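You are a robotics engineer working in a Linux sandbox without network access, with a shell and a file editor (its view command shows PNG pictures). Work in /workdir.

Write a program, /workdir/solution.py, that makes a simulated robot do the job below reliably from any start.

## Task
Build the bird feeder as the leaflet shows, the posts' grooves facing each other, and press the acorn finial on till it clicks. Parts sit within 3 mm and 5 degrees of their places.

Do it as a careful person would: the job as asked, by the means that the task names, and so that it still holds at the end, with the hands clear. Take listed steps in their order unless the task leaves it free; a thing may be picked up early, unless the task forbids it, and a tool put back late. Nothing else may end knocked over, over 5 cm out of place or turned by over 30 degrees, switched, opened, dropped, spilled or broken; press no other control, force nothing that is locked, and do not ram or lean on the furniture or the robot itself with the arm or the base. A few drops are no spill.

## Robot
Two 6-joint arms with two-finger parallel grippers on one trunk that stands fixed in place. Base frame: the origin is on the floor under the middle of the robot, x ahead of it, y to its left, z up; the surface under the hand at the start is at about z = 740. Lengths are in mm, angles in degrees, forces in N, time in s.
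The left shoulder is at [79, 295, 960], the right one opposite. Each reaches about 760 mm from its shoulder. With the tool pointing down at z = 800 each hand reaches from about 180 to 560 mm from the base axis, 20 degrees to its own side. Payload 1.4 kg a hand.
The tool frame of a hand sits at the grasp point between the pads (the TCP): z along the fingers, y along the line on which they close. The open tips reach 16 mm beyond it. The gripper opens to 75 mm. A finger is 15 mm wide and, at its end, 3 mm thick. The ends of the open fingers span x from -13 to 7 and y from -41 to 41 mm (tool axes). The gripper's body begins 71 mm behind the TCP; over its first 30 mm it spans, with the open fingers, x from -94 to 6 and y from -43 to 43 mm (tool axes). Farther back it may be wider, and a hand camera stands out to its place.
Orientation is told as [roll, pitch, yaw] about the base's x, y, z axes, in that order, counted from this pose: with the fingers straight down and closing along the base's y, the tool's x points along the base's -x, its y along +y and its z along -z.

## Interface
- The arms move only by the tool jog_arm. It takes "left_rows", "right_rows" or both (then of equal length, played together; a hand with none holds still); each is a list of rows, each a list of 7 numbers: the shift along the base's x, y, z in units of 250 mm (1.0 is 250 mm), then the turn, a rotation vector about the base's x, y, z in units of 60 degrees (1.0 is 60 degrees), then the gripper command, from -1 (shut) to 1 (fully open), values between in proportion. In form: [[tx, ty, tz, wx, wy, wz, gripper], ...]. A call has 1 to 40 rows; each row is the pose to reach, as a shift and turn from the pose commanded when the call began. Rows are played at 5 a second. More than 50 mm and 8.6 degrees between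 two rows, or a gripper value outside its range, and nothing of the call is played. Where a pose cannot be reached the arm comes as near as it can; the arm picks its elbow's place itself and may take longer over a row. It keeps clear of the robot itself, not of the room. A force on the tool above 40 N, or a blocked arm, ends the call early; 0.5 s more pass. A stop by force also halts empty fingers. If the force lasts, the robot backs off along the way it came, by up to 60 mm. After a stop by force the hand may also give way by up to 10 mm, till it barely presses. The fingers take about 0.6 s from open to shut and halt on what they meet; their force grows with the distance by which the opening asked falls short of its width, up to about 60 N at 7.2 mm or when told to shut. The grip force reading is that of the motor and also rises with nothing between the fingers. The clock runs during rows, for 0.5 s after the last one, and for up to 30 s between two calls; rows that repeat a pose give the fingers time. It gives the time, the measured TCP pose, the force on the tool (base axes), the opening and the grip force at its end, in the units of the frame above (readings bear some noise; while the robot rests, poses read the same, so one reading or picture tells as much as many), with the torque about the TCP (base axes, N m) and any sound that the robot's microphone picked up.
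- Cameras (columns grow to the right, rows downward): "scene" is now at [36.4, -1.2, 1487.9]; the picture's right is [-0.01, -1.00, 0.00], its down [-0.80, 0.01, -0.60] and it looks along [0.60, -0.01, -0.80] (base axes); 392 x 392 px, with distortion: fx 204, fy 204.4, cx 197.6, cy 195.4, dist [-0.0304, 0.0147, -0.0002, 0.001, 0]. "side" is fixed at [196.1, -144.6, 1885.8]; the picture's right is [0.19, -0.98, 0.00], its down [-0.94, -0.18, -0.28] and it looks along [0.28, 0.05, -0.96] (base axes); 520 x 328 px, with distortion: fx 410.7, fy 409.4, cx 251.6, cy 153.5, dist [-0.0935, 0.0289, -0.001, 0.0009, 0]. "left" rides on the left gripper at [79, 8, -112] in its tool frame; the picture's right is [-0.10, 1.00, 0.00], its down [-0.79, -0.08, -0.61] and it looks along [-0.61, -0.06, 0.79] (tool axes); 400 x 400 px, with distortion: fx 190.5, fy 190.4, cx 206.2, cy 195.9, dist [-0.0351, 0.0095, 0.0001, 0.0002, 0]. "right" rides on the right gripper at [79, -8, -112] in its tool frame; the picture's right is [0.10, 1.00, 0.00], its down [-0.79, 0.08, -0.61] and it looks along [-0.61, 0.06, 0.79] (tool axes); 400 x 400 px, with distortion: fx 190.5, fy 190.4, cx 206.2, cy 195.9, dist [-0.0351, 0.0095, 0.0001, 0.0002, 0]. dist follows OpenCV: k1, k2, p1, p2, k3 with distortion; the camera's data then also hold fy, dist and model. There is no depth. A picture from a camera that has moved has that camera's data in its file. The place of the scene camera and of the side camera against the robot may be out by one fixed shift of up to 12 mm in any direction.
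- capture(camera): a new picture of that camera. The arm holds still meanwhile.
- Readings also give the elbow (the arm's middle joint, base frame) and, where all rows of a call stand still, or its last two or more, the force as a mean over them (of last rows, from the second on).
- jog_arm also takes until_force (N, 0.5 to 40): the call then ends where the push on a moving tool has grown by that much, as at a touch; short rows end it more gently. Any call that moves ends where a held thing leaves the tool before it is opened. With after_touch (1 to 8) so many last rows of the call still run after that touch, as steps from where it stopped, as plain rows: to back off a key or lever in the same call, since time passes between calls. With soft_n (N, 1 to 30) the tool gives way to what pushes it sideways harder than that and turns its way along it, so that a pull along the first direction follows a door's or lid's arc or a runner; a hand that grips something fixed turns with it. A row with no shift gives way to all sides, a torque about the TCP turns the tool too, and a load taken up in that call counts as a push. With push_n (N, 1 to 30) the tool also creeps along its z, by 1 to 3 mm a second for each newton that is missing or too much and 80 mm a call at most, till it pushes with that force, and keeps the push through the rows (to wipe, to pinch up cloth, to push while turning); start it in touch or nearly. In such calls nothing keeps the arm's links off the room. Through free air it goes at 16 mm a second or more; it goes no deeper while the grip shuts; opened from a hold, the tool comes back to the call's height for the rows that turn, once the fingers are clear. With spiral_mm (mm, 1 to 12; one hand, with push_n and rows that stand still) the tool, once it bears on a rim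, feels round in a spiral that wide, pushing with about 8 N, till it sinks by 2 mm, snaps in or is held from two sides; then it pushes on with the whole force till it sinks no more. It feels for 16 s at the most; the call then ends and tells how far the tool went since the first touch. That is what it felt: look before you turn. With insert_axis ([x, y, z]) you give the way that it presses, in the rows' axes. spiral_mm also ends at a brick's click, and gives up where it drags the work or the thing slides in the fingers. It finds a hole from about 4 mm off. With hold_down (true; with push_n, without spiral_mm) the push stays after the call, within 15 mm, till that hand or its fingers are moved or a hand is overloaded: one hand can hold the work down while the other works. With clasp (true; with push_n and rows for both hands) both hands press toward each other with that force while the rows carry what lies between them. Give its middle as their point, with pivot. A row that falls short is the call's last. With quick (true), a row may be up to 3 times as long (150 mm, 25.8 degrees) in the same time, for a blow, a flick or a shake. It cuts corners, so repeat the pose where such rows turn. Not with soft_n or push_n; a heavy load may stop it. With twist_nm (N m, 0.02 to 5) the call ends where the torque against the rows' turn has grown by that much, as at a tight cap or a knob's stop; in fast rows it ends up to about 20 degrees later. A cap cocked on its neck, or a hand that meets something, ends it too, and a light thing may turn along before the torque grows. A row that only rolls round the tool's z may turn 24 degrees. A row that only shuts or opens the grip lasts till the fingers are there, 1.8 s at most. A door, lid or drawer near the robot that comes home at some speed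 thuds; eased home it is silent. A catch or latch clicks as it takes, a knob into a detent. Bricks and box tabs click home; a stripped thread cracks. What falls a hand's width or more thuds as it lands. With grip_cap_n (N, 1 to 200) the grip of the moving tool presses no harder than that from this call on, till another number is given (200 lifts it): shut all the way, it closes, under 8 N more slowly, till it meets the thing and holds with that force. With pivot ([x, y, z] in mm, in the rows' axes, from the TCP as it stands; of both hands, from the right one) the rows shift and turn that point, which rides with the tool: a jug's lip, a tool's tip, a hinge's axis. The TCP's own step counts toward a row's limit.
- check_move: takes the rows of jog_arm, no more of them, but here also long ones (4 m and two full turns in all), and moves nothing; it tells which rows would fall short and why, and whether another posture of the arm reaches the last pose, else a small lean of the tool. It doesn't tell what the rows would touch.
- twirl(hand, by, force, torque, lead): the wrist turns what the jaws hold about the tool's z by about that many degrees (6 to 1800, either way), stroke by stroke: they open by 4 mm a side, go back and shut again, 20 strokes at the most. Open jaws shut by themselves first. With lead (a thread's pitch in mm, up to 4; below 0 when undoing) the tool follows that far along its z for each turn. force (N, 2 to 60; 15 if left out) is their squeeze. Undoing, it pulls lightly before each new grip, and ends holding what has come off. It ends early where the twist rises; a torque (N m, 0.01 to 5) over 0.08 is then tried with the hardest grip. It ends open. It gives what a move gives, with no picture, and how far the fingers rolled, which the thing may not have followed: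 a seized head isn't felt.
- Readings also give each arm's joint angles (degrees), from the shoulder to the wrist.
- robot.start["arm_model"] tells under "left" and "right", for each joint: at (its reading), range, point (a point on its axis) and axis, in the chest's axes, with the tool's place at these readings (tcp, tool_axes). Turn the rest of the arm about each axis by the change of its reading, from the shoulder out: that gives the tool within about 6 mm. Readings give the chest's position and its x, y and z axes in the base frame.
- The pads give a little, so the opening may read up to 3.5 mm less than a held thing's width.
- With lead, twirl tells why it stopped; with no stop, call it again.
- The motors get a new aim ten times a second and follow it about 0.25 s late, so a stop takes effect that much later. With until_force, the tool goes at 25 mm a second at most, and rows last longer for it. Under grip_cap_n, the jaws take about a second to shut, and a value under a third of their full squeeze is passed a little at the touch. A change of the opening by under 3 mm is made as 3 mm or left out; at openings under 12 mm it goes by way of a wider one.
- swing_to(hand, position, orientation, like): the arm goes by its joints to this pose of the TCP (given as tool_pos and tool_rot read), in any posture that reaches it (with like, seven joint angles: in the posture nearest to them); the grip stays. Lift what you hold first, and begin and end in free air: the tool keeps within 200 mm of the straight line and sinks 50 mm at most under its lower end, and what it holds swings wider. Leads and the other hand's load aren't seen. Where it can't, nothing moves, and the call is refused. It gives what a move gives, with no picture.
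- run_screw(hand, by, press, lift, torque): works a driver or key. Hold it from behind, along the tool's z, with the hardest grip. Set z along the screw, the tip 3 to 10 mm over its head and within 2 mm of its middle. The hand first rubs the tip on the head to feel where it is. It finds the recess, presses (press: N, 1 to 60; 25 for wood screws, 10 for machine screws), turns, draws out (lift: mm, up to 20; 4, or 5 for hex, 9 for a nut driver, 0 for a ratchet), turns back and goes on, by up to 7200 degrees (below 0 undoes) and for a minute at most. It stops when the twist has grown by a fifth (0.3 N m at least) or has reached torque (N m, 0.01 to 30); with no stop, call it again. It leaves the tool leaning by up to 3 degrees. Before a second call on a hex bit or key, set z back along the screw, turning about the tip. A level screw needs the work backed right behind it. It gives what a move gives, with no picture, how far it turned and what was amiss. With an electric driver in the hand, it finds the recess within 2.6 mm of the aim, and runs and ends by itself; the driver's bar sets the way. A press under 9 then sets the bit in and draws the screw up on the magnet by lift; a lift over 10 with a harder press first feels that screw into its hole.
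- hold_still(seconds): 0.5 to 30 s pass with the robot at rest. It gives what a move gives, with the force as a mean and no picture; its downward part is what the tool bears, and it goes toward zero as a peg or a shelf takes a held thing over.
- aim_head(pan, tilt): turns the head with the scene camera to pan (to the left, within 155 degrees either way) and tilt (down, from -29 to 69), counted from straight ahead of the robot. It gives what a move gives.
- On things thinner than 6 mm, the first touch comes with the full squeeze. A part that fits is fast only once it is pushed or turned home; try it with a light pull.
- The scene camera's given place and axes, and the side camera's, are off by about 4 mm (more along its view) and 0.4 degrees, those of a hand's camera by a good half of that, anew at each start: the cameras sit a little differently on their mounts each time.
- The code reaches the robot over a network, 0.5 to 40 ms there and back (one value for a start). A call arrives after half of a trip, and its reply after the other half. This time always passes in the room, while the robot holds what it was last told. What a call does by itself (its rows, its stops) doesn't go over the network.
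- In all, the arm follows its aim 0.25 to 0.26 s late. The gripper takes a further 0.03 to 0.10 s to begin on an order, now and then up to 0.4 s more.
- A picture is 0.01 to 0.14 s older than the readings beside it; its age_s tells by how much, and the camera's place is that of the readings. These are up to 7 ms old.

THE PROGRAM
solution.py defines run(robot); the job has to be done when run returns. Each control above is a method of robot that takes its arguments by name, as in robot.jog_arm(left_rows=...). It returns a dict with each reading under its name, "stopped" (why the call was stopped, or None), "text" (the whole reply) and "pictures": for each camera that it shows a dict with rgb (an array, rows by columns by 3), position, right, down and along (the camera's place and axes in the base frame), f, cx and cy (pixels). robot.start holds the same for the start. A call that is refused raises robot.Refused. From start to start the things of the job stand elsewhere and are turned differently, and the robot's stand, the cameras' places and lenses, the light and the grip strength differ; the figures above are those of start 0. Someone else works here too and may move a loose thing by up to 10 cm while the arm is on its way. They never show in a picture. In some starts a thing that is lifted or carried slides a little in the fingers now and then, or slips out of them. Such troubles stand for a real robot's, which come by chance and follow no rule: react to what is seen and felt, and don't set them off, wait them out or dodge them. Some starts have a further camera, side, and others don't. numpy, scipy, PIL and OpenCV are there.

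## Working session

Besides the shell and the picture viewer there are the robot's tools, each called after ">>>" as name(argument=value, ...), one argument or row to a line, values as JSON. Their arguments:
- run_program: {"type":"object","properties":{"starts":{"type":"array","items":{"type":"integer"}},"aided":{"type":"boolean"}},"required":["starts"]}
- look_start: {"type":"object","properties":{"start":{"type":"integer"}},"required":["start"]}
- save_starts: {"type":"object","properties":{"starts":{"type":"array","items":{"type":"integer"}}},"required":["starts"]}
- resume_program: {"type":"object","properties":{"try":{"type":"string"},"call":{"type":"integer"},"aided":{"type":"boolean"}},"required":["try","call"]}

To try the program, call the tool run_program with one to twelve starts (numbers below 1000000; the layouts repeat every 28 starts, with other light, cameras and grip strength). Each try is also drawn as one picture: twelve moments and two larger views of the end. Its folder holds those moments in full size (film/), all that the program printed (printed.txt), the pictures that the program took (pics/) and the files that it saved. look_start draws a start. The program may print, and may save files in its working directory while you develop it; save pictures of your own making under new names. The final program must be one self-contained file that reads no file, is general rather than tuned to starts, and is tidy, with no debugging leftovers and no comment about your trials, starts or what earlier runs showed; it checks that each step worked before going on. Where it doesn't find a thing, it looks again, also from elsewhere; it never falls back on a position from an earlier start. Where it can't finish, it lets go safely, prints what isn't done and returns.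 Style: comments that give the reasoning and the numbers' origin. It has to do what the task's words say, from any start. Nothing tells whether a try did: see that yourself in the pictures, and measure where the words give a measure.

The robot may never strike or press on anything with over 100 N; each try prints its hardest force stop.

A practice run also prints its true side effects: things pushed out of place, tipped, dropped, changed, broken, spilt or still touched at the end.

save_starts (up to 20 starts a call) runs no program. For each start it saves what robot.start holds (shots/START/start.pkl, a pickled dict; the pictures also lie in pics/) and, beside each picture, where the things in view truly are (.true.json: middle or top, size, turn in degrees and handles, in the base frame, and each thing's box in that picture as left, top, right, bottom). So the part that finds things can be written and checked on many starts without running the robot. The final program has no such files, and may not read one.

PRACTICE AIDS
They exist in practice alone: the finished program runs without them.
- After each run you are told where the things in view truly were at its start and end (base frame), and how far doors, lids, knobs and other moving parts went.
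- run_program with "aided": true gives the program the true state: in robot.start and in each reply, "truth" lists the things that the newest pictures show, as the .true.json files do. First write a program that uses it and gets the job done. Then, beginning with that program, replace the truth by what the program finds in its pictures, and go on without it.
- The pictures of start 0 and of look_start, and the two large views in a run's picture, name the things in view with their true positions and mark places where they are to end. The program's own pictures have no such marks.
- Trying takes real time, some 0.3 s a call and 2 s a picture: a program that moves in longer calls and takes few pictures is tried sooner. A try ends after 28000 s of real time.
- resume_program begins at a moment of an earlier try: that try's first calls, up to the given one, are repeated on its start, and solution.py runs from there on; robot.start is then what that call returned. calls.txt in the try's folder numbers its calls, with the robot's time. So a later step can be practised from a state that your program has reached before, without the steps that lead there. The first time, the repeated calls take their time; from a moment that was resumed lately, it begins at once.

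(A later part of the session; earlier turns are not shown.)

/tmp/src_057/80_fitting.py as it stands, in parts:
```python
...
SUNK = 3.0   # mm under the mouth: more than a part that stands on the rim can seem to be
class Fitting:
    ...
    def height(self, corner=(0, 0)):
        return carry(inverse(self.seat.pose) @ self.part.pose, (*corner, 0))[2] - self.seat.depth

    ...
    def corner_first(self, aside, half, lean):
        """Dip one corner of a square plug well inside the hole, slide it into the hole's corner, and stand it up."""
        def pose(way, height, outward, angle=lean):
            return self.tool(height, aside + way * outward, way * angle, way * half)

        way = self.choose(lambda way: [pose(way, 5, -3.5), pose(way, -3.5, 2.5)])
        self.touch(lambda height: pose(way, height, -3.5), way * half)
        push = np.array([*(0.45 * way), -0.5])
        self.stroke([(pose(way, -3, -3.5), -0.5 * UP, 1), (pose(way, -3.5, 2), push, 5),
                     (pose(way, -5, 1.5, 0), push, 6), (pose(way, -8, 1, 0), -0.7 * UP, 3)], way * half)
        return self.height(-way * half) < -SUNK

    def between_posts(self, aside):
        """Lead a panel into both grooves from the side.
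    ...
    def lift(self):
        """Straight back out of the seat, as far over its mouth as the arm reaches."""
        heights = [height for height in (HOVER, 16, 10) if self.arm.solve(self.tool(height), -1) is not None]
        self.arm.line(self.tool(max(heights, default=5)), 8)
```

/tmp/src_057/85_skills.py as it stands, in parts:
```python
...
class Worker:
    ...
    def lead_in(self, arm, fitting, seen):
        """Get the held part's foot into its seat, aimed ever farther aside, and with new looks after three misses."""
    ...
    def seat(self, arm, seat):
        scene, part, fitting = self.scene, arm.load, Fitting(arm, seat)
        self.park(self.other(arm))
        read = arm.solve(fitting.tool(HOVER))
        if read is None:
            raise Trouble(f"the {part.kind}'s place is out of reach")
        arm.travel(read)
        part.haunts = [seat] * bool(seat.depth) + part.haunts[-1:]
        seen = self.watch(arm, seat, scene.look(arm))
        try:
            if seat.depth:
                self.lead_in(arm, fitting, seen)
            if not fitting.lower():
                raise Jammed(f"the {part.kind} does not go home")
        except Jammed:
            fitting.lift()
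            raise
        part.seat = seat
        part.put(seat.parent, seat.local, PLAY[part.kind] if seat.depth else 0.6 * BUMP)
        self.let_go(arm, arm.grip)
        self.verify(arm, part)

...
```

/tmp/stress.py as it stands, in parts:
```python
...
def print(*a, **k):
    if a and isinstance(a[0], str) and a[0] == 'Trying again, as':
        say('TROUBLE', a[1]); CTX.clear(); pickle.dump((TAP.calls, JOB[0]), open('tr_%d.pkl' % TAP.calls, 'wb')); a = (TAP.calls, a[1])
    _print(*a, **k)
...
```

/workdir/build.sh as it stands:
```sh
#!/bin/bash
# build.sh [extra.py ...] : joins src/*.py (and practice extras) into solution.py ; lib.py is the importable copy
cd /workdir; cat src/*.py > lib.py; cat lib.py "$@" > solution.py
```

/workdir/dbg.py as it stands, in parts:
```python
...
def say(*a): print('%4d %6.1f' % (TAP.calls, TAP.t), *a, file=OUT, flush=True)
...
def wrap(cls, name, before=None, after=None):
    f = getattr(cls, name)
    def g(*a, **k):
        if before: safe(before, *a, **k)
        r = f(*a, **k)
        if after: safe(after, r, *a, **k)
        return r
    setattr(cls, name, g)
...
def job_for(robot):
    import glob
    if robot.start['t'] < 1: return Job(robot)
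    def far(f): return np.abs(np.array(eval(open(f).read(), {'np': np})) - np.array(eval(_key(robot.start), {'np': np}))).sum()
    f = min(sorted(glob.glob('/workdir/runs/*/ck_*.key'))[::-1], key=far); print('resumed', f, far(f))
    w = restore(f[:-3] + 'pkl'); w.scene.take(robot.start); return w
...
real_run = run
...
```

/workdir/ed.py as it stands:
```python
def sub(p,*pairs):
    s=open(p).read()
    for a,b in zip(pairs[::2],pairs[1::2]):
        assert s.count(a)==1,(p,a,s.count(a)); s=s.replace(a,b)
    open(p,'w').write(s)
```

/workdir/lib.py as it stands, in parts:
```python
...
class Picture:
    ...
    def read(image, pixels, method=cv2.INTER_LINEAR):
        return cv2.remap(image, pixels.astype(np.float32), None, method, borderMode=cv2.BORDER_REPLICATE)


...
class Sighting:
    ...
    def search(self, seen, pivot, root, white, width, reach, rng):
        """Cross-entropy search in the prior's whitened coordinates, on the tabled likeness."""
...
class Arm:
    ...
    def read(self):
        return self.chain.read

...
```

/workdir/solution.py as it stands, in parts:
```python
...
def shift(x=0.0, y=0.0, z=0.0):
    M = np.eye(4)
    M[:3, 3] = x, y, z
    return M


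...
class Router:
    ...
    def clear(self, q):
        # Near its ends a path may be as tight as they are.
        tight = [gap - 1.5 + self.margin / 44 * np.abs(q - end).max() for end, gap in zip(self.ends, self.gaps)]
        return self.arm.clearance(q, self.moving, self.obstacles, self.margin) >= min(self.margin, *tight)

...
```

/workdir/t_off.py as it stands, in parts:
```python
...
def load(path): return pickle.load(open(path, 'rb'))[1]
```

>>> resume_program(
  try="057_start209",
  call=299,
  aided=true,
)

```text
start 209: the program ran to its end; ended at 630 s after 3 calls; force stops 0; side effects: feeder finial on the floor; picture: runs/060_start209/film.png
truly, at the start (base frame, mm): feeder base middle [420.0, 55.0, 758.0], turned -94.0 degrees; seed cone middle [431.0, -114.0, 758.0], turned 23.0 degrees; grooved post middle [502.0, 382.0, 813.0], turned -96.0 degrees; grooved post middle [495.0, 322.0, 813.0], turned -96.0 degrees; grooved post middle [489.0, 263.0, 813.0], turned -96.0 degrees; grooved post middle [483.0, 203.0, 813.0], turned -96.0 degrees; port wall middle [363.0, 380.0, 797.0], turned 2.0 degrees; window pane middle [366.0, 260.0, 797.0], turned 2.0 degrees; port wall middle [365.0, 320.0, 797.0], turned 2.0 degrees; window pane middle [368.0, 200.0, 797.0], turned 2.0 degrees; top frame middle [291.0, -259.0, 746.0], turned 157.0 degrees; feeder roof middle [605.0, -315.0, 787.0], turned 96.0 degrees; round cupola roof middle [216.0, -61.0, 749.0], turned 63.0 degrees; acorn finial middle [236.0, 138.0, 752.0], turned -99.0 degrees; panel rack middle [366.0, 290.0, 754.0], turned -88.0 degrees; post rack middle [492.0, 292.0, 753.0], turned -96.0 degrees
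truly, at the end (base frame, mm): feeder base middle [420.0, 55.0, 758.0], turned -94.0 degrees; seed cone middle [420.0, 54.0, 782.0], turned 42.0 degrees; grooved post middle [373.0, 109.0, 811.0], turned -94.0 degrees; grooved post middle [366.0, 9.0, 811.0], turned -4.0 degrees; grooved post middle [474.0, 102.0, 811.0], turned 177.0 degrees; grooved post middle [467.0, 2.0, 811.0], turned 86.0 degrees; port wall middle [470.0, 53.0, 813.0], turned -94.0 degrees; window pane middle [424.0, 106.0, 813.0], turned -4.0 degrees; port wall middle [370.0, 60.0, 813.0], turned -94.0 degrees; window pane middle [417.0, 6.0, 813.0], turned -4.0 degrees; top frame middle [420.0, 56.0, 870.0], turned 86.0 degrees; feeder roof middle [420.0, 56.0, 915.0], turned 176.0 degrees; round cupola roof middle [420.0, 57.0, 943.0], turned 143.0 degrees; acorn finial middle [179.0, 378.0, 774.0], turned -40.0 degrees; panel rack middle [366.0, 290.0, 754.0], turned -88.0 degrees; post rack middle [492.0, 292.0, 753.0], turned -96.0 degrees
[748.0, 875.0]}
right {'name': 'grooved post', 'centre': [467.0, 2.0, 811.0], 'size': [24.0, 24.0, 127.0], 'yaw': 86.0, 'tilt': 0, 'foot_top_z': [748.0, 875.0]}
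right {'name': 'acorn finial', 'centre': [179.0, 368.0, 794.0], 'size': [24.0, 24.0, 36.0], 'yaw': -86.0, 'tilt': 89, 'foot_top_z': [778.0, 811.0]}
right {'name': 'post rack', 'centre': [492.0, 292.0, 753.0], 'size': [240.0, 60.0, 26.0], 'yaw': -96.0, 'tilt': 0, 'foot_top_z': [740.0, 766.0]}
left {'name': 'feeder base', 'centre': [420.0, 55.0, 758.0], 'size': [180.0, 180.0, 36.0], 'yaw': -94.0, 'tilt': 0, 'foot_top_z': [740.0, 776.0]}
left {'name': 'grooved post', 'centre': [373.0, 109.0, 811.0], 'size': [24.0, 24.0, 127.0], 'yaw': -94.0, 'tilt': 0, 'foot_top_z': [748.0, 875.0]}
left {'name': 'grooved post', 'centre': [366.0, 9.0, 811.0], 'size': [24.0, 24.0, 127.0], 'yaw': -4.0, 'tilt': 0, 'foot_top_z': [748.0, 875.0]}
left {'name': 'grooved post', 'centre': [474.0, 102.0, 811.0], 'size': [24.0, 24.0, 127.0], 'yaw': 177.0, 'tilt': 0, 'foot_top_z': [748.0, 875.0]}
left {'name': 'grooved post', 'centre': [467.0, 2.0, 811.0], 'size': [24.0, 24.0, 127.0], 'yaw': 86.0, 'tilt': 0, 'foot_top_z': [748.0, 875.0]}
left {'name': 'acorn finial', 'centre': [179.0, 376.0, 780.0], 'size': [24.0, 24.0, 36.0], 'yaw': -52.0, 'tilt': 97, 'foot_top_z': [762.0, 799.0]}
left {'name': 'post rack', 'centre': [492.0, 292.0, 753.0], 'size': [240.0, 60.0, 26.0], 'yaw': -96.0, 'tilt': 0, 'foot_top_z': [740.0, 766.0]}
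scene {'name': 'feeder base', 'centre': [420.0, 55.0, 758.0], 'size': [180.0, 180.0, 36.0], 'yaw': -94.0, 'tilt': 0, 'foot_top_z': [740.0, 776.0]}
scene {'name': 'grooved post', 'centre': [373.0, 109.0, 811.0], 'size': [24.0, 24.0, 127.0], 'yaw': -94.0, 'tilt': 0, 'foot_top_z': [748.0, 875.0]}
scene {'name': 'grooved post', 'centre': [366.0, 9.0, 811.0], 'size': [24.0, 24.0, 127.0], 'yaw': -4.0, 'tilt': 0, 'foot_top_z': [748.0, 875.0]}
scene {'name': 'grooved post', 'centre': [474.0, 102.0, 811.0], 'size': [24.0, 24.0, 127.0], 'yaw': 177.0, 'tilt': 0, 'foot_top_z': [748.0, 875.0]}
scene {'name': 'grooved post', 'centre': [467.0, 2.0, 811.0], 'size': [24.0, 24.0, 127.0], 'yaw': 86.0, 'tilt': 0, 'foot_top_z': [748.0, 875.0]}
scene {'name': 'acorn finial', 'centre': [179.0, 378.0, 774.0], 'size': [24.0, 24.0, 36.0], 'yaw': -40.0, 'tilt': 100, 'foot_top_z': [754.0, 793.0]}
scene {'name': 'post rack', 'centre': [492.0, 292.0, 753.0], 'size': [240.0, 60.0, 26.0], 'yaw': -96.0, 'tilt': 0, 'foot_top_z': [740.0, 766.0]}
```

```bash
cd /workdir; ./build.sh; cmp solution.py /tmp/clean_057.py && echo clean
```

```text
clean
```

```bash
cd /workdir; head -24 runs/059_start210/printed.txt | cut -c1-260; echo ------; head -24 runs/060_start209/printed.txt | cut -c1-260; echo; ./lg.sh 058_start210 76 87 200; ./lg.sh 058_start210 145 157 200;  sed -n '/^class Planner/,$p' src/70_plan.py
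```

```text
t: 187.8
left_tool_pos: [207.1, 510.4, 1010.1]
left_tool_rot: [0.2, 0.0, 55.3]
left_ft_force: [0.3, 1.0, 0.5]
left_torque: [0.0, -0.02, 0.03]
left_finger_gap: 42.5
left_grip_force: 0.0
left_joint angles: [-55.0, 6.5, 0.0, 90.9, 82.6, 90.2, 0.3]
left_elbow: [88.9, 341.0, 1221.9]
right_tool_pos: [563.0, -46.6, 867.6]
right_tool_rot: [1.6, -29.2, 25.6]
right_ft_force: [0.6, 0.6, 7.4]
right_torque: [-0.01, 0.25, 0.01]
right_finger_gap: 23.0
right_grip_force: 52.5
right_joint angles: [26.3, 53.6, 0.0, 54.2, 42.9, 88.8, 0.7]
right_elbow: [268.0, -197.0, 1116.9]
right joints allow a turn about the tool's z of: [120.0, -120.0]
chest position: [-0.1, 0.1, 960.0]
chest axes: [[1.0, 0.0, 0.0002], [0.0, 1.0, 0.0], [-0.0002, 0.0, 1.0]]
head pan, tilt: [-0.4, 56.6]
right {'name': 'feeder base', 'centre': [498.0, -32.0, 758.0], 'size': [180.0, 180.0, 36.0], 'yaw': 117.0, 'tilt': 0, 'foot_top_z': [740.0, 776.0]}
right {'name': 'grooved post', 'centre': [537.0, 362.0, 813.0], 'size': [24.0, 24.0, 127.0], 'yaw': -90.0, 'tilt': 0, 'foot_top_z': [750.0, 877.0]}
right {'name': 'grooved post', 'centre': [537.0, 302.0, 813.0], 'size': [24.0, 24.0, 127.0], 'yaw': -90.0, 'tilt': 0, 'foot_top_z': [750.0, 877.0]}
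------
t: 630.0
left_tool_pos: [246.1, 196.3, 1005.2]
left_tool_rot: [-2.9, 13.3, 77.9]
left_ft_force: [0.5, -0.6, 0.1]
left_torque: [-0.05, -0.03, 0.02]
left_finger_gap: 0.0
left_grip_force: 40.5
left_joint angles: [6.6, -17.1, 0.0, 116.7, 78.7, 76.5, 85.1]
left_elbow: [3.0, 307.1, 1211.9]
right_tool_pos: [208.2, -508.7, 1008.3]
right_tool_rot: [-0.2, 0.3, -55.2]
right_ft_force: [-0.1, -0.3, -0.3]
right_torque: [-0.04, -0.01, 0.02]
right_finger_gap: 56.4
right_grip_force: 0.0
right_joint angles: [-54.6, 6.6, 0.0, 91.2, 82.5, 90.2, 0.6]
right_elbow: [89.0, -340.9, 1221.9]
left joints allow a turn about the tool's z of: [220.0, -30.0]
chest position: [0.0, -0.0, 959.9]
chest axes: [[1.0, 0.0, 0.0], [0.0, 1.0, 0.0], [0.0, 0.0, 1.0]]
head pan, tilt: [0.3, 62.5]
heard: thud, thud
stopped in row 24 (left hand): the held thing left the tool; the commanded pose is now the measured one
right {'name': 'feeder base', 'centre': [420.0, 55.0, 758.0], 'size': [180.0, 180.0, 36.0], 'yaw': -94.0, 'tilt': 0, 'foot_top_z': [740.0, 776.0]}

 76 151.9 line r miss [-0. -0.3 1.8] 
 76 151.9 SEAT post [569.6 -54.9 748. ]
 77 157.3 travel r [566.6 -56.6 884.8] q [26.2 52.9 49.9 48.1 1.6 0.2]
 78 157.3 confirm base True 1631/0.94/0.92/4 
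 78 157.3 pic 24 base:1319/0.95/4 post :251/0.96/0 cone:225/1.00/5 post:362/0.95/3 rel [0.4 3.1 37. ] [0. 0.1 -0.3] gap 23.0
 78 157.3 confirm post True 577/0.97/0.94/12 rel [1.4 2.3 38.8] [-0.1 -0.5 -0.1] gap 23.0 doubt [0.2, 0.2, 0.2, 0.1, 0.2, 0.4]
 79 158.8 line r miss [-0.6 -0.4 -2.7] rel [0.5 -1.7 32.7] [-0.6 -0.3 0.1] gap 23.0 
 80 158.8 confirm base True 1612/0.91/0.91/17 
 80 158.8 pic 25 base:1295/0.83/15 post :246/0.99/0 cone:237/0.97/2 post:337/0.96/2 rel [0.2 -2.3 33.9] [-0.7 -0.2 -0. ] gap 23.0
 80 158.8 confirm post True 577/0.94/0.93/0 rel [0.2 -2.4 33.9] [-0.8 -0.2 -0. ] gap 23.0 doubt [0.2, 0.1, 0.2, 0.1, 0.2, 0.4]
 80 158.8 touch
 81 161.4 line r miss [-0.1 0.6 1. ] rel [2.8 -2.9 21.6] [-6.8 -7. 0. ] gap 23.0 
 82 162.7 stroke False corner [3.7 -5. -0.1] rel [3.6 -4.9 17.7] [-7.2 -7. 0. ] gap 23.0
 83 166.6 stroke True corner [-0.1 0.4 -15.3] rel [-0.2 0.4 0.7] [0.1 -0.1 -0.2] gap 23.0
 83 166.6 ENTER post True [0. 0.]
 84 168.1 stroke True corner [-0.1 -0.4 -15.6] rel [-0.1 -0.4 0.4] [-0.3 0.1 0.1] gap 23.0
 84 168.1 LOWER post True
 85 169.7 grip 42.0 gap 42.1 rel [0. 0. 0.] [0. 0. 0.] gap 42.1
 86 171.4 line r miss [0.5 0.5 2.8] rel [0. 0. 0.] [0. 0. 0.] gap 42.1 
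 87 171.4 confirm base True 2235/0.93/0.94/5 
 87 171.4 pic 26 base:1463/0.93/2 post :263/0.98/2 acorn:168/0.92/4 post:413/0.96/3 cone:195/0.96/2 rel [0. 0. 0.] [0. 0. 0.] gap 42.1
 87 171.4 confirm post True 458/0.96/0.99/1 rel [-0.2 0. -0. ] [0.1 -0.1 0. ] gap 42.1 doubt [0.3, 0.2, 0.1, 0.1, 0.2, 0.4]
 87 171.4 misfit 0.13 
 87 171.4 SEATED rel [-0.2 0. -0. ] [0.1 -0.1 0. ] gap 42.1
 87 171.4 CHECKPOINT 02
 87 171.4 PICK post left tilt 20 [539.8 240.9 813.6]
 145 288.8 line l miss [0.7 -0. 1.2] 
 145 288.8 SEAT post [523.9 32.8 748. ]
 146 292.7 travel l [521.6 34.5 882.9] q [-29.2 54.7 45.7 61.3 -11.3 -29. ]
 147 292.7 confirm base True 2054/0.88/0.93/5 
 147 292.7 pic 42 base:1367/0.89/3 frame:324/0.98/1 cupol:229/0.97/0 post:484/0.94/2 rel [0.4 -2.1 37.6] [-0.4 0.1 -0.1] gap 23.4
 147 292.7 confirm post True 330/0.80/0.97/1 rel [0.4 -1.4 37.9] [-0.1 0.1 -0.2] gap 23.4 doubt [0.2, 0.3, 0.3, 0.2, 0.1, 0.5]
 148 294.1 line l miss [1.9 -1.4 3.5] rel [1.5 -2.4 26.5] [-0.2 -0.3 -0. ] gap 23.4 
 149 295.2 line l miss [1.7 -1.1 -0. ] rel [1.2 -2.2 30. ] [-0.2 -0.1 0. ] gap 23.4 
 150 295.2 confirm base True 2032/0.89/0.93/6 
 150 295.2 pic 43 base:1359/0.87/4 frame:324/0.98/0 cupol:218/1.00/1 post:468/0.93/1 rel [0.7 -1.9 30.8] [-0.2 -0.1 0. ] gap 23.4
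 150 295.2 confirm post True 327/0.82/0.97/1 rel [0.9 -1.8 30.8] [-0.2 -0.2 -0.3] gap 23.4 doubt [0.2, 0.2, 0.3, 0.2, 0.1, 0.5]
 150 295.2 touch
 151 298.3 line l miss [-0.3 -0.5 0.3] rel [-3.5 3.2 22.4] [7.1 6.8 0. ] gap 23.4 
 152 299.6 stroke False corner [-3.7 3.6 -1.7] rel [-3.6 3.4 16.1] [7.2 7.1 -0. ] gap 23.4
 153 304.1 stroke True corner [1.1 0.6 -10.7] rel [1.1 0.6 5.4] [0.2 -0. 0. ] gap 23.4
 153 304.1 ENTER post True [0. 0.]
 154 305.6 stroke True corner [0.2 0.5 -17.1] rel [0.2 0.5 -1.1] [-0. -0.1 -0.1] gap 23.4
 154 305.6 LOWER post True
 155 307.1 grip 42.0 gap 42.5 rel [0. 0. 0.] [0. 0. 0.] gap 42.5
 156 308.9 line l miss [0.6 -0.9 0.7] rel [0. 0. 0.] [0. 0. 0.] gap 42.5 
 157 308.9 confirm base True 2224/0.88/0.94/2 
 157 308.9 pic 44 base:1209/0.88/1 frame:324/0.98/1 cupol:233/0.99/1 post:177/1.00/2 post:297/0.92/0 rel [0. 0. 0.] [0. 0. 0.] gap 42.5
 157 308.9 confirm post True 312/0.84/0.97/0 rel [-0.4 -0.3 1.1] [0.5 -0.1 0.3] gap 42.5 doubt [0.3, 0.4, 0.7, 0.3, 0.2, 0.7]
 157 308.9 misfit 0.48 
 157 308.9 SEATED rel [-0.4 -0.3 1.1] [0.5 -0.1 0.3] gap 42.5
 157 308.9 CHECKPOINT 04
 157 308.9 PICK post left tilt 20 [540.1 360.9 813.7]
class Planner:
    """Cheapest series of carries that brings a part from its present seat to one of the goals."""

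    def __init__(self, scene, part, shunned=(), to_come=()):
        self.scene, self.part, self.shunned = scene, part, shunned
        self.riders = [(rider.shape, inverse(part.pose) @ rider.pose) for rider in scene.riders(part)]
        self.obstacles = scene.obstacles(without=[part, *scene.riders(part)], extra=to_come)
        self.reaches, self.rooms = {}, {}
        self.held = [(arm, arm.grip.as_held(part)) for arm in scene.arms if arm.load is part]
        self.origin = None if self.held else Seat(None, part.pose, part.seat.depth if part.seat else 0.0)

    def reach(self, arm, grip, seat):
        """Cost of the postures at one end of a carry, with their readings; None if any is out of reach."""
        key = arm, grip, seat
        if key not in self.reaches:
            pose = seat.pose @ grip.pose
            self.reaches[key], reads = None, []
            for way in (pose, shift(z=seat.depth + HOVER) @ pose, pose @ shift(z=-BACK_OFF)):
                reads.append(arm.solve(way, 2.5))
                if reads[-1] is None:
                    return None
            room = min(joint_room(read) for read in reads)
            lean = angle_between(pose[:3, 2], -UP)
            self.reaches[key] = 12 / (room + 3) + (lean / 60) ** 2 + (reads[0][4] / 70) ** 2, reads
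        return self.reaches[key]

    def room(self, arm, grip, seat):
        """Cost of the clearance there; inf if the hand would touch something."""
        key = arm, grip, seat
        if key not in self.rooms:
            self.rooms[key] = self.room_among(self.obstacles, arm, grip, seat)
            if self.riders and self.rooms[key] < math.inf:
                riders = Cluster([(shape, seat.pose @ local) for shape, local in self.riders])
                self.rooms[key] = max(self.rooms[key], self.room_among(riders, arm, grip, seat))
        return self.rooms[key]

    def room_among(self, obstacles, arm, grip, seat):
        hand, body, reach = bare_hand(round(grip.opening)), bare_hand(None), self.reach(arm, grip, seat)
        if not reach or arm.clearance(reach[1][0], hand, obstacles, 2.0) < 1.6:
            return math.inf
        there, above, back = reach[1]
        gap = min(arm.clearance(read, body, obstacles, 20.0) for read in (there, above, back, (there + back) / 2))
        gap = min(gap, arm.clearance(back, hand, obstacles, 8.0) * 2.5)
        return math.inf if gap < self.scene.least_gap else 10 / gap - 0.5

    def carry(self, origin, seats):
        """The best single carry from origin (None: the part is in a hand), as (cost, arm, grip, seat)."""
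        choices = []
        lying = bool(origin and origin.pose[2, 2] < 0.7)
        arms = [arm for arm in self.scene.arms if arm.load in (None, self.part)]
        for arm, grip in itertools.product(arms, grips_for(self.part.kind, lying)) if origin else self.held:
            start = self.reach(arm, grip, origin) if origin else (0.0,)
            for seat in seats if start else ():
                end = grip.serves(origin, seat) and self.reach(arm, grip, seat)
                if end:
                    cost = start[0] + end[0] + grip.cost + seat.cost + 1.5 * self.shunned.count((arm, grip))
                    choices.append((cost, arm, grip, seat))
        best = math.inf, None, None, None
        for cost, arm, grip, seat in sorted(choices, key=lambda choice: choice[0]):
            if cost > best[0]:
                break
            cost += self.room(arm, grip, origin) if origin else 0.0
            if cost < best[0]:
                cost += self.room(arm, grip, seat)
                if cost < best[0]:
                    best = cost, arm, grip, seat
        return best

    def journey(self, goals, stops=(), penalty=4.0):
        """Cost and list of carries, with up to two stops on the way; each stop costs the penalty."""
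        origin = self.origin
        direct = self.carry(origin, goals)
        best = direct[0], [direct]
        if best[0] < penalty + 2:
            return best
        firsts = [leg for leg in (self.carry(origin, [stop]) for stop in stops) if leg[1]]
        for first in sorted(firsts, key=lambda leg: leg[0]):
            if first[0] + penalty + 1 < best[0]:
                last = self.carry(first[3], goals)
                if first[0] + penalty + last[0] < best[0]:
                    best = first[0] + penalty + last[0], [first, last]
        if firsts and best[0] == math.inf:
            lasts = [(stop, leg) for stop, leg in ((stop, self.carry(stop, goals)) for stop in stops) if leg[1]]
            for first, (stop, last) in itertools.product(firsts, lasts):
                if first[0] + last[0] + 2 * penalty < best[0]:
                    middle = self.carry(first[3], [stop])
                    if first[0] + middle[0] + last[0] + 2 * penalty < best[0]:
                        best = first[0] + middle[0] + last[0] + 2 * penalty, [first, middle, last]
        return best
```

```bash
cd /workdir; ls runs/059_start210/pics | tail -8; cat runs/059_start210/pics/*right.json | cut -c1-150; echo; for n in 101 105 125 127 143 145 237 254; do cut -c1-45 runs/057_start210/pics/${n}_right.json; echo; done; cat > /tmp/ps.py <<'E'
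import glob,re,collections,numpy as np
rows=[]
for f in sorted(glob.glob('runs/0[3-5]*/log.txt')):
    L=open(f).read().split('\n')
    for i,l in enumerate(L):
        m=re.search(r'ENTER (post|roof|frame|cone|cupola) (True|False)',l)
        if m:
            c=re.search(r'corner \[(.*?)\]',L[i-1]); 
            if not c: continue
            z=float(c.group(1).split()[2])
            low=next((x for x in L[i+1:i+14] if 'LOWER' in x or 'ENTER' in x),'')
            rows.append((m.group(1),m.group(2),z,'LOWER' in low and 'False' in low,f.split('/')[1],l.split()[0]))
for kind in ('post','roof','frame','cone','cupola'):
    for ok in ('True','False'):
        z=np.array([r[2] for r in rows if r[:2]==(kind,ok)])
        if len(z): print(kind,ok,len(z),np.percentile(z,[0,1,5,25,50,75,95,99,100]).round(1))
print([r for r in rows if r[3] and r[1]=='True'])
E
python3 /tmp/ps.py; sed -n '/^class Thing/,$p' src/40_estimate.py; grep -n "SLOP" src/*.py | head -4
```

```text
123_right.json
123_right.png
124_left.json
124_left.png
125_scene.json
125_scene.png
{"position": [456.4, -110.8, 926.9], "right": [-0.5173, 0.8555, -0.024], "down": [0.3231, 0.2211, 0.9202], "along": [0.7925, 0.4683, -0.3907], "f": 19

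{"position": [457.8, -113.5, 953.0], "right":

{"position": [457.1, -111.2, 949.9], "right":

{"position": [457.7, -111.6, 955.6], "right":

{"position": [456.9, -112.2, 945.3], "right":

{"position": [456.5, -110.9, 957.1], "right":

{"position": [457.8, -113.8, 944.4], "right":

{"position": [458.0, -113.3, 946.6], "right":

{"position": [458.2, -112.9, 946.4], "right":

post True 411 [-15.3 -13.8 -12.7 -11.4 -10.4  -9.5  -8.4  -7.6  -5.2]
post False 9 [-3.2 -3.2 -3.  -2.7 -2.7 -1.3 -0.5 -0.2 -0.1]
roof True 76 [-8.4 -8.2 -8.  -7.7 -7.4 -6.8 -6.  -5.2 -5. ]
roof False 6 [-2.4 -2.3 -2.1 -1.   0.3  0.8  0.9  0.9  0.9]
frame True 76 [-11.5 -11.2 -10.9  -9.8  -9.   -8.   -7.   -5.1  -4.2]
frame False 2 [-0.9 -0.9 -0.8 -0.6 -0.4 -0.2  0.   0.1  0.1]
cone True 84 [-11.8 -11.3 -10.6  -9.1  -8.6  -8.1  -7.   -5.8  -3.7]
cone False 6 [-2.2 -2.2 -2.2 -1.8 -1.  -0.6 -0.5 -0.5 -0.5]
cupola True 80 [-12.3 -11.8 -11.   -9.9  -9.   -8.1  -6.5  -4.1  -3.6]
cupola False 40 [-2.4 -2.1 -1.5 -0.7 -0.4  0.1  0.6  0.7  0.7]
[]
class Thing(Node):
    def __init__(self, filter_, kind):
        super().__init__(filter_, None, np.eye(4), np.zeros(6))
        self.kind, self.found, self.fitted, self.seat = kind, False, False, None
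        self.haunts = []    # the seats that it came from or was bound for: it may drop into them
        self.missed = 0     # pictures in a row that should have shown it, and did not
        self.fell = False   # out of a hand, and not picked up since
        self.grooves, self.tints = np.zeros(4), []

    def rename_axes(self, rotation):
        """The thing stands as it stood, but its axes turn out to be these."""
        self.local = self.local @ rotation
        self.filter.redefine(self.slot, twists(rotation).T @ np.eye(STATES)[self.slot])

    def is_under(self, point):
        """Whether a point lies over the thing, or within 10 mm of that."""
        return (np.abs(carry(inverse(self.pose), point)) < self.shape.corners.max(0) + 10)[:2].all()

    @property
    def root(self):
        return self.parent.root if isinstance(self.parent, Thing) else self

    @property
    def shape(self):
        return SHAPES[self.kind]

    @property
    def middle(self):
        return carry(self.pose, self.shape.centre)
src/50_arm.py:16:SLOP = np.array([0.7, 0.7, 0.7, 0.2, 0.2, 0.2])
src/50_arm.py:17:SLOP_TRAVEL = 25.0
src/50_arm.py:140:        self.tool = Node(scene.filter, self.chain, np.eye(4), SLOP)
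src/50_arm.py:160:            kept = math.exp(-np.linalg.norm(motors - self.chain.motors) / SLOP_TRAVEL - 0.01)
```

```bash
cd /workdir; python3 - <<'E'
from ed import sub
sub('src/80_fitting.py', '''        return self.height(-way * half) < -SUNK

''', '''        # The arm gives under that push, so a post on the rim may seem 5 mm in; one that is in gets to 8 mm or more.
        return self.height(-way * half) < -3 / 8 * self.seat.depth

''')
sub('src/40_estimate.py', '''        self.kind, self.found, self.fitted, self.seat = kind, False, False, None
''', '''        self.kind, self.found, self.fitted, self.jammed, self.seat = kind, False, False, False, None
''')
sub('src/85_skills.py', '''                self.lead_in(arm, fitting, seen)
''', '''                # The view that led to a jam would only lead to it again.
                self.lead_in(arm, fitting, seen and not part.jammed)
''', '''        except Jammed:
            fitting.lift()
''', '''        except Jammed:
            part.jammed = True
            fitting.lift()
''')
E
echo "Thing.jammed = False" >> dbg.py
cat > prog_bias.py <<'E'
# practice: the first post is aimed 4 mm too high and 3 mm aside until the other hand has looked
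BIAS = [shift(2.5, 2.0, 4.0)]
_tool, _height = Fitting.tool, Fitting.height
Fitting.tool = lambda f, *a, **k: (BIAS[0] if BIAS and f.part.kind == 'post' else np.eye(4)) @ _tool(f, *a, **k)
Fitting.height = lambda f, *a: _height(f, *a) - (4.0 if BIAS and f.part.kind == 'post' else 0)
wrap(Worker, 'second_look', after=lambda r, w, arm, *a: arm.load.kind == 'post' and (BIAS.clear(), say('RECOVER bias gone')))
wrap(Fitting, 'lower', after=lambda r, f: r and f.part.kind == 'post' and BIAS.clear())
def practice(robot):
    job = job_for(robot)
    globals()['Job'], real = (lambda robot: job), Job
    try: real_run(robot)
    finally: globals()['Job'] = real
E
./build.sh; python3 /tmp/unused.py; ./build.sh dbg.py prog_bias.py; python3 -c "import ast;ast.parse(open('solution.py').read())"; rm -rf /tmp/src_061; cp -r src /tmp/src_061
```

```text
never read: ['run']
long lines []
```

>>> run_program(
  starts=[216,217,218,219,220,221,222,223],
)

```text
start 216: the program ran to its end; ended at 814 s after 382 calls; force stops 0; side effects: none; picture: runs/061_start216/film.png
truly, at the start (base frame, mm): feeder base middle [477.0, -29.0, 758.0], turned 98.0 degrees; seed cone middle [287.0, -245.0, 758.0], turned -152.0 degrees; grooved post middle [515.0, 312.0, 813.0], turned -84.0 degrees; grooved post middle [522.0, 253.0, 813.0], turned -84.0 degrees; grooved post middle [528.0, 193.0, 813.0], turned -84.0 degrees; grooved post middle [535.0, 134.0, 813.0], turned -84.0 degrees; port wall middle [296.0, 326.0, 797.0], turned 6.0 degrees; window pane middle [309.0, 207.0, 797.0], turned 6.0 degrees; port wall middle [302.0, 266.0, 797.0], turned 6.0 degrees; window pane middle [316.0, 147.0, 797.0], turned 6.0 degrees; top frame middle [427.0, -429.0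, 746.0], turned 20.0 degrees; feeder roof middle [657.0, -358.0, 787.0], turned 161.0 degrees; round cupola roof middle [283.0, 21.0, 749.0], turned -167.0 degrees; acorn finial middle [456.0, -202.0, 752.0], turned -51.0 degrees; panel rack middle [306.0, 236.0, 754.0], turned -84.0 degrees; post rack middle [525.0, 223.0, 753.0], turned -84.0 degrees
truly, at the end (base frame, mm): feeder base middle [477.0, -29.0, 758.0], turned 98.0 degrees; seed cone middle [477.0, -30.0, 782.0], turned -88.0 degrees; grooved post middle [420.0, 13.0, 811.0], turned -83.0 degrees; grooved post middle [519.0, 27.0, 811.0], turned -171.0 degrees; grooved post middle [534.0, -72.0, 811.0], turned 98.0 degrees; grooved post middle [434.0, -86.0, 811.0], turned 9.0 degrees; port wall middle [427.0, -37.0, 813.0], turned -82.0 degrees; window pane middle [470.0, 20.0, 813.0], turned 8.0 degrees; port wall middle [526.0, -23.0, 813.0], turned -82.0 degrees; window pane middle [485.0, -79.0, 813.0], turned 8.0 degrees; top frame middle [477.0, -30.0, 870.0], turned 8.0 degrees; feeder roof middle [476.0, -29.0, 915.0], turned -172.0 degrees; round cupola roof middle [476.0, -30.0, 943.0], turned 140.0 degrees; acorn finial middle [476.0, -29.0, 970.0], turned -122.0 degrees; panel rack middle [305.0, 236.0, 754.0], turned -84.0 degrees
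The feeder is built, and the acorn has clicked.
calls 382 pics 101 sim 814 real 827 cpu 71

start 217: the program ran to its end; ended at 786 s after 369 calls; force stops 0; side effects: none; picture: runs/061_start217/film.png
truly, at the start (base frame, mm): feeder base middle [485.0, -59.0, 758.0], turned -102.0 degrees; seed cone middle [418.0, -286.0, 758.0], turned 120.0 degrees; grooved post middle [519.0, 332.0, 813.0], turned -92.0 degrees; grooved post middle [517.0, 272.0, 813.0], turned -92.0 degrees; grooved post middle [516.0, 212.0, 813.0], turned -92.0 degrees; grooved post middle [514.0, 152.0, 813.0], turned -92.0 degrees; port wall middle [312.0, 337.0, 797.0], turned 17.0 degrees; window pane middle [346.0, 222.0, 797.0], turned 17.0 degrees; port wall middle [329.0, 279.0, 797.0], turned 17.0 degrees; window pane middle [364.0, 164.0, 797.0], turned 17.0 degrees; top frame middle [272.0, -392.0, 746.0], turned -73.0 degrees; feeder roof middle [474.0, -482.0, 787.0], turned -2.0 degrees; round cupola roof middle [310.0, -257.0, 749.0], turned 51.0 degrees; acorn finial middle [343.0, -156.0, 752.0], turned 99.0 degrees; panel rack middle [338.0, 251.0, 754.0], turned -73.0 degrees
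truly, at the end (base frame, mm): feeder base middle [469.0, -30.0, 758.0], turned -75.0 degrees; seed cone middle [469.0, -31.0, 782.0], turned 173.0 degrees; grooved post middle [407.0, 6.0, 811.0], turned -76.0 degrees; grooved post middle [433.0, -91.0, 811.0], turned 15.0 degrees; grooved post middle [505.0, 31.0, 811.0], turned -165.0 degrees; grooved post middle [530.0, -66.0, 811.0], turned 105.0 degrees; port wall middle [456.0, 19.0, 813.0], turned 14.0 degrees; window pane middle [420.0, -42.0, 813.0], turned -75.0 degrees; port wall middle [481.0, -79.0, 813.0], turned 15.0 degrees; window pane middle [517.0, -16.0, 813.0], turned -75.0 degrees; top frame middle [469.0, -30.0, 870.0], turned -166.0 degrees; feeder roof middle [469.0, -30.0, 915.0], turned 14.0 degrees; round cupola roof middle [469.0, -30.0, 943.0], turned 60.0 degrees; acorn finial middle [469.0, -30.0, 970.0], turned -151.0 degrees; panel rack middle [338.0, 251.0, 754.0], turned -73.0 degrees
The feeder is built, and the acorn has clicked.
calls 369 pics 100 sim 786 real 778 cpu 71

start 218: the program ran to its end; ended at 901 s after 425 calls; force stops 0; side effects: none; picture: runs/061_start218/film.png
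truly, at the start (base frame, mm): feeder base middle [559.0, -67.0, 758.0], turned -94.0 degrees; seed cone middle [367.0, -186.0, 758.0], turned 100.0 degrees; grooved post middle [566.0, 259.0, 813.0], turned -93.0 degrees; grooved post middle [563.0, 199.0, 813.0], turned -93.0 degrees; grooved post middle [560.0, 139.0, 813.0], turned -93.0 degrees; grooved post middle [557.0, 79.0, 813.0], turned -93.0 degrees; port wall middle [413.0, 341.0, 797.0], turned -3.0 degrees; window pane middle [407.0, 222.0, 797.0], turned -3.0 degrees; port wall middle [410.0, 282.0, 797.0], turned -3.0 degrees; window pane middle [404.0, 162.0, 797.0], turned -3.0 degrees; top frame middle [420.0, -390.0, 746.0], turned -75.0 degrees; feeder roof middle [637.0, -499.0, 787.0], turned 140.0 degrees; round cupola roof middle [457.0, -235.0, 749.0], turned 14.0 degrees; acorn finial middle [391.0, -117.0, 752.0], turned -50.0 degrees; panel rack middle [409.0, 252.0, 754.0], turned -93.0 degrees; post rack middle [561.0, 169.0, 753.0], turned -93.0 degrees
truly, at the end (base frame, mm): feeder base middle [490.0, -98.0, 758.0], turned -67.0 degrees; seed cone middle [491.0, -98.0, 782.0], turned 122.0 degrees; grooved post middle [425.0, -71.0, 811.0], turned -67.0 degrees; grooved post middle [517.0, -32.0, 811.0], turned -157.0 degrees; grooved post middle [557.0, -124.0, 811.0], turned 113.0 degrees; grooved post middle [465.0, -164.0, 811.0], turned 23.0 degrees; port wall middle [472.0, -51.0, 813.0], turned 23.0 degrees; window pane middle [445.0, -117.0, 813.0], turned -67.0 degrees; port wall middle [511.0, -143.0, 813.0], turned 24.0 degrees; window pane middle [537.0, -78.0, 813.0], turned -67.0 degrees; top frame middle [491.0, -98.0, 870.0], turned -67.0 degrees; feeder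 roof middle [492.0, -98.0, 915.0], turned -157.0 degrees; round cupola roof middle [492.0, -99.0, 943.0], turned 37.0 degrees; acorn finial middle [492.0, -98.0, 970.0], turned -177.0 degrees; panel rack middle [408.0, 252.0, 754.0], turned -93.0 degrees
The feeder is built, and the acorn has clicked.
calls 425 pics 114 sim 900 real 916 cpu 80

start 219: the program ran to its end; ended at 733 s after 349 calls; force stops 0; side effects: none; picture: runs/061_start219/film.png
truly, at the start (base frame, mm): feeder base middle [376.0, 0.0, 758.0], turned 110.0 degrees; seed cone middle [569.0, -77.0, 758.0], turned 101.0 degrees; grooved post middle [557.0, 375.0, 813.0], turned -83.0 degrees; grooved post middle [564.0, 316.0, 813.0], turned -83.0 degrees; grooved post middle [572.0, 256.0, 813.0], turned -83.0 degrees; grooved post middle [579.0, 197.0, 813.0], turned -83.0 degrees; port wall middle [366.0, 375.0, 797.0], turned 19.0 degrees; window pane middle [405.0, 261.0, 797.0], turned 19.0 degrees; port wall middle [385.0, 318.0, 797.0], turned 19.0 degrees; window pane middle [425.0, 205.0, 797.0], turned 19.0 degrees; top frame middle [319.0, -384.0, 746.0], turned 4.0 degrees; feeder roof middle [504.0, -349.0, 787.0], turned 80.0 degrees; round cupola roof middle [538.0, 57.0, 749.0], turned 2.0 degrees; acorn finial middle [639.0, -67.0, 752.0], turned 54.0 degrees; panel rack middle [395.0, 290.0, 754.0], turned -71.0 degrees; post rack middle [568.0, 286.0, 753.0], turned -83.0 degrees
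truly, at the end (base frame, mm): feeder base middle [376.0, 0.0, 758.0], turned 110.0 degrees; seed cone middle [377.0, -1.0, 782.0], turned 110.0 degrees; grooved post middle [312.0, 30.0, 811.0], turned -70.0 degrees; grooved post middle [406.0, 64.0, 811.0], turned -160.0 degrees; grooved post middle [347.0, -64.0, 811.0], turned 20.0 degrees; grooved post middle [441.0, -30.0, 811.0], turned 110.0 degrees; port wall middle [394.0, -46.0, 813.0], turned 20.0 degrees; window pane middle [330.0, -16.0, 813.0], turned -70.0 degrees; port wall middle [360.0, 47.0, 813.0], turned 20.0 degrees; window pane middle [424.0, 18.0, 813.0], turned -70.0 degrees; top frame middle [377.0, 1.0, 870.0], turned 20.0 degrees; feeder roof middle [377.0, 2.0, 915.0], turned 110.0 degrees; round cupola roof middle [377.0, 2.0, 943.0], turned 21.0 degrees; acorn finial middle [377.0, 2.0, 970.0], turned 156.0 degrees; panel rack middle [395.0, 290.0, 754.0], turned -71.0 degrees
The feeder is built, and the acorn has clicked.
calls 349 pics 98 sim 733 real 696 cpu 56

start 220: the program ran to its end; ended at 741 s after 352 calls; force stops 0; side effects: none; picture: runs/061_start220/film.png
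truly, at the start (base frame, mm): feeder base middle [446.0, -119.0, 758.0], turned -161.0 degrees; seed cone middle [624.0, -53.0, 758.0], turned 27.0 degrees; grooved post middle [552.0, 224.0, 813.0], turned -102.0 degrees; grooved post middle [539.0, 165.0, 813.0], turned -102.0 degrees; grooved post middle [527.0, 106.0, 813.0], turned -102.0 degrees; grooved post middle [514.0, 48.0, 813.0], turned -102.0 degrees; port wall middle [339.0, 292.0, 797.0], turned 10.0 degrees; window pane middle [360.0, 174.0, 797.0], turned 10.0 degrees; port wall middle [349.0, 233.0, 797.0], turned 10.0 degrees; window pane middle [370.0, 115.0, 797.0], turned 10.0 degrees; top frame middle [344.0, -513.0, 746.0], turned -21.0 degrees; feeder roof middle [637.0, -457.0, 787.0], turned 172.0 degrees; round cupola roof middle [459.0, -290.0, 749.0], turned 83.0 degrees; acorn finial middle [272.0, -222.0, 752.0], turned 112.0 degrees; panel rack middle [354.0, 203.0, 754.0], turned -80.0 degrees; post rack middle [533.0, 136.0, 753.0], turned -102.0 degrees
truly, at the end (base frame, mm): feeder base middle [446.0, -119.0, 758.0], turned -161.0 degrees; seed cone middle [446.0, -119.0, 782.0], turned 29.0 degrees; grooved post middle [382.0, -88.0, 811.0], turned -71.0 degrees; grooved post middle [477.0, -55.0, 811.0], turned -160.0 degrees; grooved post middle [415.0, -183.0, 811.0], turned 19.0 degrees; grooved post middle [510.0, -149.0, 811.0], turned 109.0 degrees; port wall middle [429.0, -72.0, 813.0], turned 19.0 degrees; window pane middle [399.0, -135.0, 813.0], turned -71.0 degrees; port wall middle [462.0, -167.0, 813.0], turned 19.0 degrees; window pane middle [493.0, -101.0, 813.0], turned -71.0 degrees; top frame middle [446.0, -118.0, 870.0], turned 20.0 degrees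; feeder roof middle [445.0, -118.0, 915.0], turned -161.0 degrees; round cupola roof middle [444.0, -118.0, 943.0], turned 101.0 degrees; acorn finial middle [445.0, -118.0, 970.0], turned -159.0 degrees; panel rack middle [354.0, 203.0, 754.0], turned -80.0 degrees
The feeder is built, and the acorn has clicked.
calls 352 pics 96 sim 741 real 699 cpu 57

start 221: the program ran to its end; ended at 710 s after 353 calls; force stops 0; side effects: none; picture: runs/061_start221/film.png
truly, at the start (base frame, mm): feeder base middle [496.0, 89.0, 758.0], turned 3.0 degrees; seed cone middle [438.0, -63.0, 758.0], turned -97.0 degrees; grooved post middle [519.0, 468.0, 813.0], turned -82.0 degrees; grooved post middle [528.0, 408.0, 813.0], turned -82.0 degrees; grooved post middle [536.0, 349.0, 813.0], turned -82.0 degrees; grooved post middle [545.0, 290.0, 813.0], turned -82.0 degrees; port wall middle [397.0, 421.0, 797.0], turned -11.0 degrees; window pane middle [375.0, 303.0, 797.0], turned -11.0 degrees; port wall middle [386.0, 362.0, 797.0], turned -11.0 degrees; window pane middle [363.0, 244.0, 797.0], turned -11.0 degrees; top frame middle [442.0, -285.0, 746.0], turned -79.0 degrees; feeder roof middle [663.0, -239.0, 787.0], turned -37.0 degrees; round cupola roof middle [392.0, -153.0, 749.0], turned -15.0 degrees; acorn finial middle [350.0, 43.0, 752.0], turned 93.0 degrees; panel rack middle [380.0, 332.0, 754.0], turned -101.0 degrees; post rack middle [532.0, 379.0, 753.0], turned -82.0 degrees
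truly, at the end (base frame, mm): feeder base middle [494.0, 89.0, 758.0], turned 15.0 degrees; seed cone middle [493.0, 89.0, 782.0], turned -60.0 degrees; grooved post middle [432.0, 125.0, 811.0], turned -75.0 degrees; grooved post middle [458.0, 28.0, 811.0], turned 15.0 degrees; grooved post middle [529.0, 150.0, 811.0], turned -166.0 degrees; grooved post middle [555.0, 53.0, 811.0], turned 104.0 degrees; port wall middle [542.0, 101.0, 813.0], turned -75.0 degrees; window pane middle [482.0, 137.0, 813.0], turned 15.0 degrees; port wall middle [445.0, 76.0, 813.0], turned -75.0 degrees; window pane middle [507.0, 41.0, 813.0], turned 15.0 degrees; top frame middle [494.0, 89.0, 870.0], turned -75.0 degrees; feeder roof middle [493.0, 89.0, 915.0], turned 15.0 degrees; round cupola roof middle [493.0, 90.0, 943.0], turned 18.0 degrees; acorn finial middle [493.0, 89.0, 970.0], turned 165.0 degrees; panel rack middle [380.0, 332.0, 754.0], turned -101.0 degrees; post rack middle [532.0, 379.0, 753.0], turned -82.0 degrees
The feeder is built, and the acorn has clicked.
calls 353 pics 94 sim 710 real 697 cpu 58

start 222: the program ran to its end; ended at 834 s after 388 calls; force stops 0; side effects: none; picture: runs/061_start222/film.png
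truly, at the start (base frame, mm): feeder base middle [453.0, -42.0, 758.0], turned -162.0 degrees; seed cone middle [538.0, -215.0, 758.0], turned -102.0 degrees; grooved post middle [496.0, 293.0, 813.0], turned -110.0 degrees; grooved post middle [476.0, 237.0, 813.0], turned -110.0 degrees; grooved post middle [455.0, 180.0, 813.0], turned -110.0 degrees; grooved post middle [434.0, 124.0, 813.0], turned -110.0 degrees; port wall middle [289.0, 311.0, 797.0], turned 6.0 degrees; window pane middle [302.0, 192.0, 797.0], turned 6.0 degrees; port wall middle [295.0, 252.0, 797.0], turned 6.0 degrees; window pane middle [308.0, 132.0, 797.0], turned 6.0 degrees; top frame middle [286.0, -404.0, 746.0], turned -173.0 degrees; feeder roof middle [499.0, -405.0, 787.0], turned 125.0 degrees; round cupola roof middle [258.0, -255.0, 749.0], turned 160.0 degrees; acorn finial middle [471.0, -205.0, 752.0], turned -39.0 degrees; panel rack middle [298.0, 222.0, 754.0], turned -84.0 degrees; post rack middle [465.0, 209.0, 753.0], turned -110.0 degrees
truly, at the end (base frame, mm): feeder base middle [453.0, -42.0, 758.0], turned -162.0 degrees; seed cone middle [454.0, -42.0, 782.0], turned -96.0 degrees; grooved post middle [390.0, -10.0, 811.0], turned -72.0 degrees; grooved post middle [486.0, 21.0, 811.0], turned -162.0 degrees; grooved post middle [421.0, -106.0, 811.0], turned 18.0 degrees; grooved post middle [517.0, -75.0, 811.0], turned 107.0 degrees; port wall middle [406.0, -58.0, 813.0], turned -73.0 degrees; window pane middle [439.0, 6.0, 813.0], turned 18.0 degrees; port wall middle [501.0, -28.0, 813.0], turned -72.0 degrees; window pane middle [469.0, -90.0, 813.0], turned 18.0 degrees; top frame middle [453.0, -43.0, 870.0], turned 18.0 degrees; feeder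 roof middle [454.0, -43.0, 915.0], turned -162.0 degrees; round cupola roof middle [454.0, -43.0, 943.0], turned -153.0 degrees; acorn finial middle [454.0, -43.0, 970.0], turned -130.0 degrees; panel rack middle [298.0, 222.0, 754.0], turned -85.0 degrees
181 the left arm is held up
The feeder is built, and the acorn has clicked.
calls 388 pics 95 sim 834 real 824 cpu 68

start 223: the program ran to its end; ended at 762 s after 362 calls; force stops 0; side effects: none; picture: runs/061_start223/film.png
truly, at the start (base frame, mm): feeder base middle [490.0, -89.0, 758.0], turned -78.0 degrees; seed cone middle [396.0, -335.0, 758.0], turned -178.0 degrees; grooved post middle [712.0, 188.0, 813.0], turned -106.0 degrees; grooved post middle [696.0, 130.0, 813.0], turned -106.0 degrees; grooved post middle [680.0, 72.0, 813.0], turned -106.0 degrees; grooved post middle [663.0, 14.0, 813.0], turned -106.0 degrees; port wall middle [445.0, 266.0, 797.0], turned 24.0 degrees; window pane middle [495.0, 157.0, 797.0], turned 24.0 degrees; port wall middle [470.0, 211.0, 797.0], turned 24.0 degrees; window pane middle [519.0, 102.0, 797.0], turned 24.0 degrees; top frame middle [423.0, -468.0, 746.0], turned 110.0 degrees; feeder roof middle [632.0, -377.0, 787.0], turned -63.0 degrees; round cupola roof middle [439.0, -252.0, 749.0], turned -172.0 degrees; acorn finial middle [717.0, -121.0, 752.0], turned -93.0 degrees; panel rack middle [482.0, 184.0, 754.0], turned -66.0 degrees; post rack middle [688.0, 101.0, 753.0], turned -106.0 degrees
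truly, at the end (base frame, mm): feeder base middle [490.0, -89.0, 758.0], turned -78.0 degrees; seed cone middle [490.0, -89.0, 782.0], turned -153.0 degrees; grooved post middle [430.0, -50.0, 811.0], turned -78.0 degrees; grooved post middle [529.0, -30.0, 811.0], turned -168.0 degrees; grooved post middle [451.0, -148.0, 811.0], turned 12.0 degrees; grooved post middle [549.0, -128.0, 811.0], turned 102.0 degrees; port wall middle [539.0, -79.0, 813.0], turned -78.0 degrees; port wall middle [441.0, -99.0, 813.0], turned -78.0 degrees; window pane middle [500.0, -137.0, 813.0], turned 12.0 degrees; top frame middle [490.0, -89.0, 870.0], turned -168.0 degrees; feeder roof middle [490.0, -89.0, 915.0], turned -78.0 degrees; round cupola roof middle [490.0, -89.0, 943.0], turned 127.0 degrees; acorn finial middle [490.0, -89.0, 970.0], turned 93.0 degrees
The feeder is built, and the acorn has clicked.
calls 362 pics 100 sim 762 real 735 cpu 58
```

```bash
cd /workdir; ./build.sh; for r in runs/061_*; do echo "$r $(awk '/SEAT post/{f=1} f&&/ENTER|LOWER|SECOND|TROUBLE|misfit/{printf "%s:%s ", $3, $5; if ($3=="misfit") {print $4; exit}}' $r/log.txt)"; grep -E "TROUBLE|RECOVER|thud|Error" $r/log.txt | cut -c1-110; done
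```

```text
runs/061_start216 ENTER:False ENTER:False ENTER:False SECOND: ENTER:True LOWER:True misfit: 0.14
  61  145.7 RECOVER bias gone
runs/061_start217 ENTER:False ENTER:False ENTER:True LOWER:True misfit: 0.08
runs/061_start218 ENTER:False ENTER:False ENTER:False SECOND: ENTER:True LOWER:True misfit: 0.08
  97  213.8 RECOVER bias gone
runs/061_start219 ENTER:False ENTER:True LOWER:True misfit: 0.10
runs/061_start220 ENTER:False ENTER:False ENTER:True LOWER:True misfit: 0.06
runs/061_start221 ENTER:True LOWER:True misfit: 0.11
 337  672.4   misfit 0.83 RECOVER
runs/061_start222 ENTER:False ENTER:False ENTER:False SECOND: ENTER:True LOWER:True misfit: 0.03
  60  141.3 RECOVER bias gone
 181  380.9 TROUBLE the left arm is held up
runs/061_start223 ENTER:True LOWER:True misfit: 0.14
```

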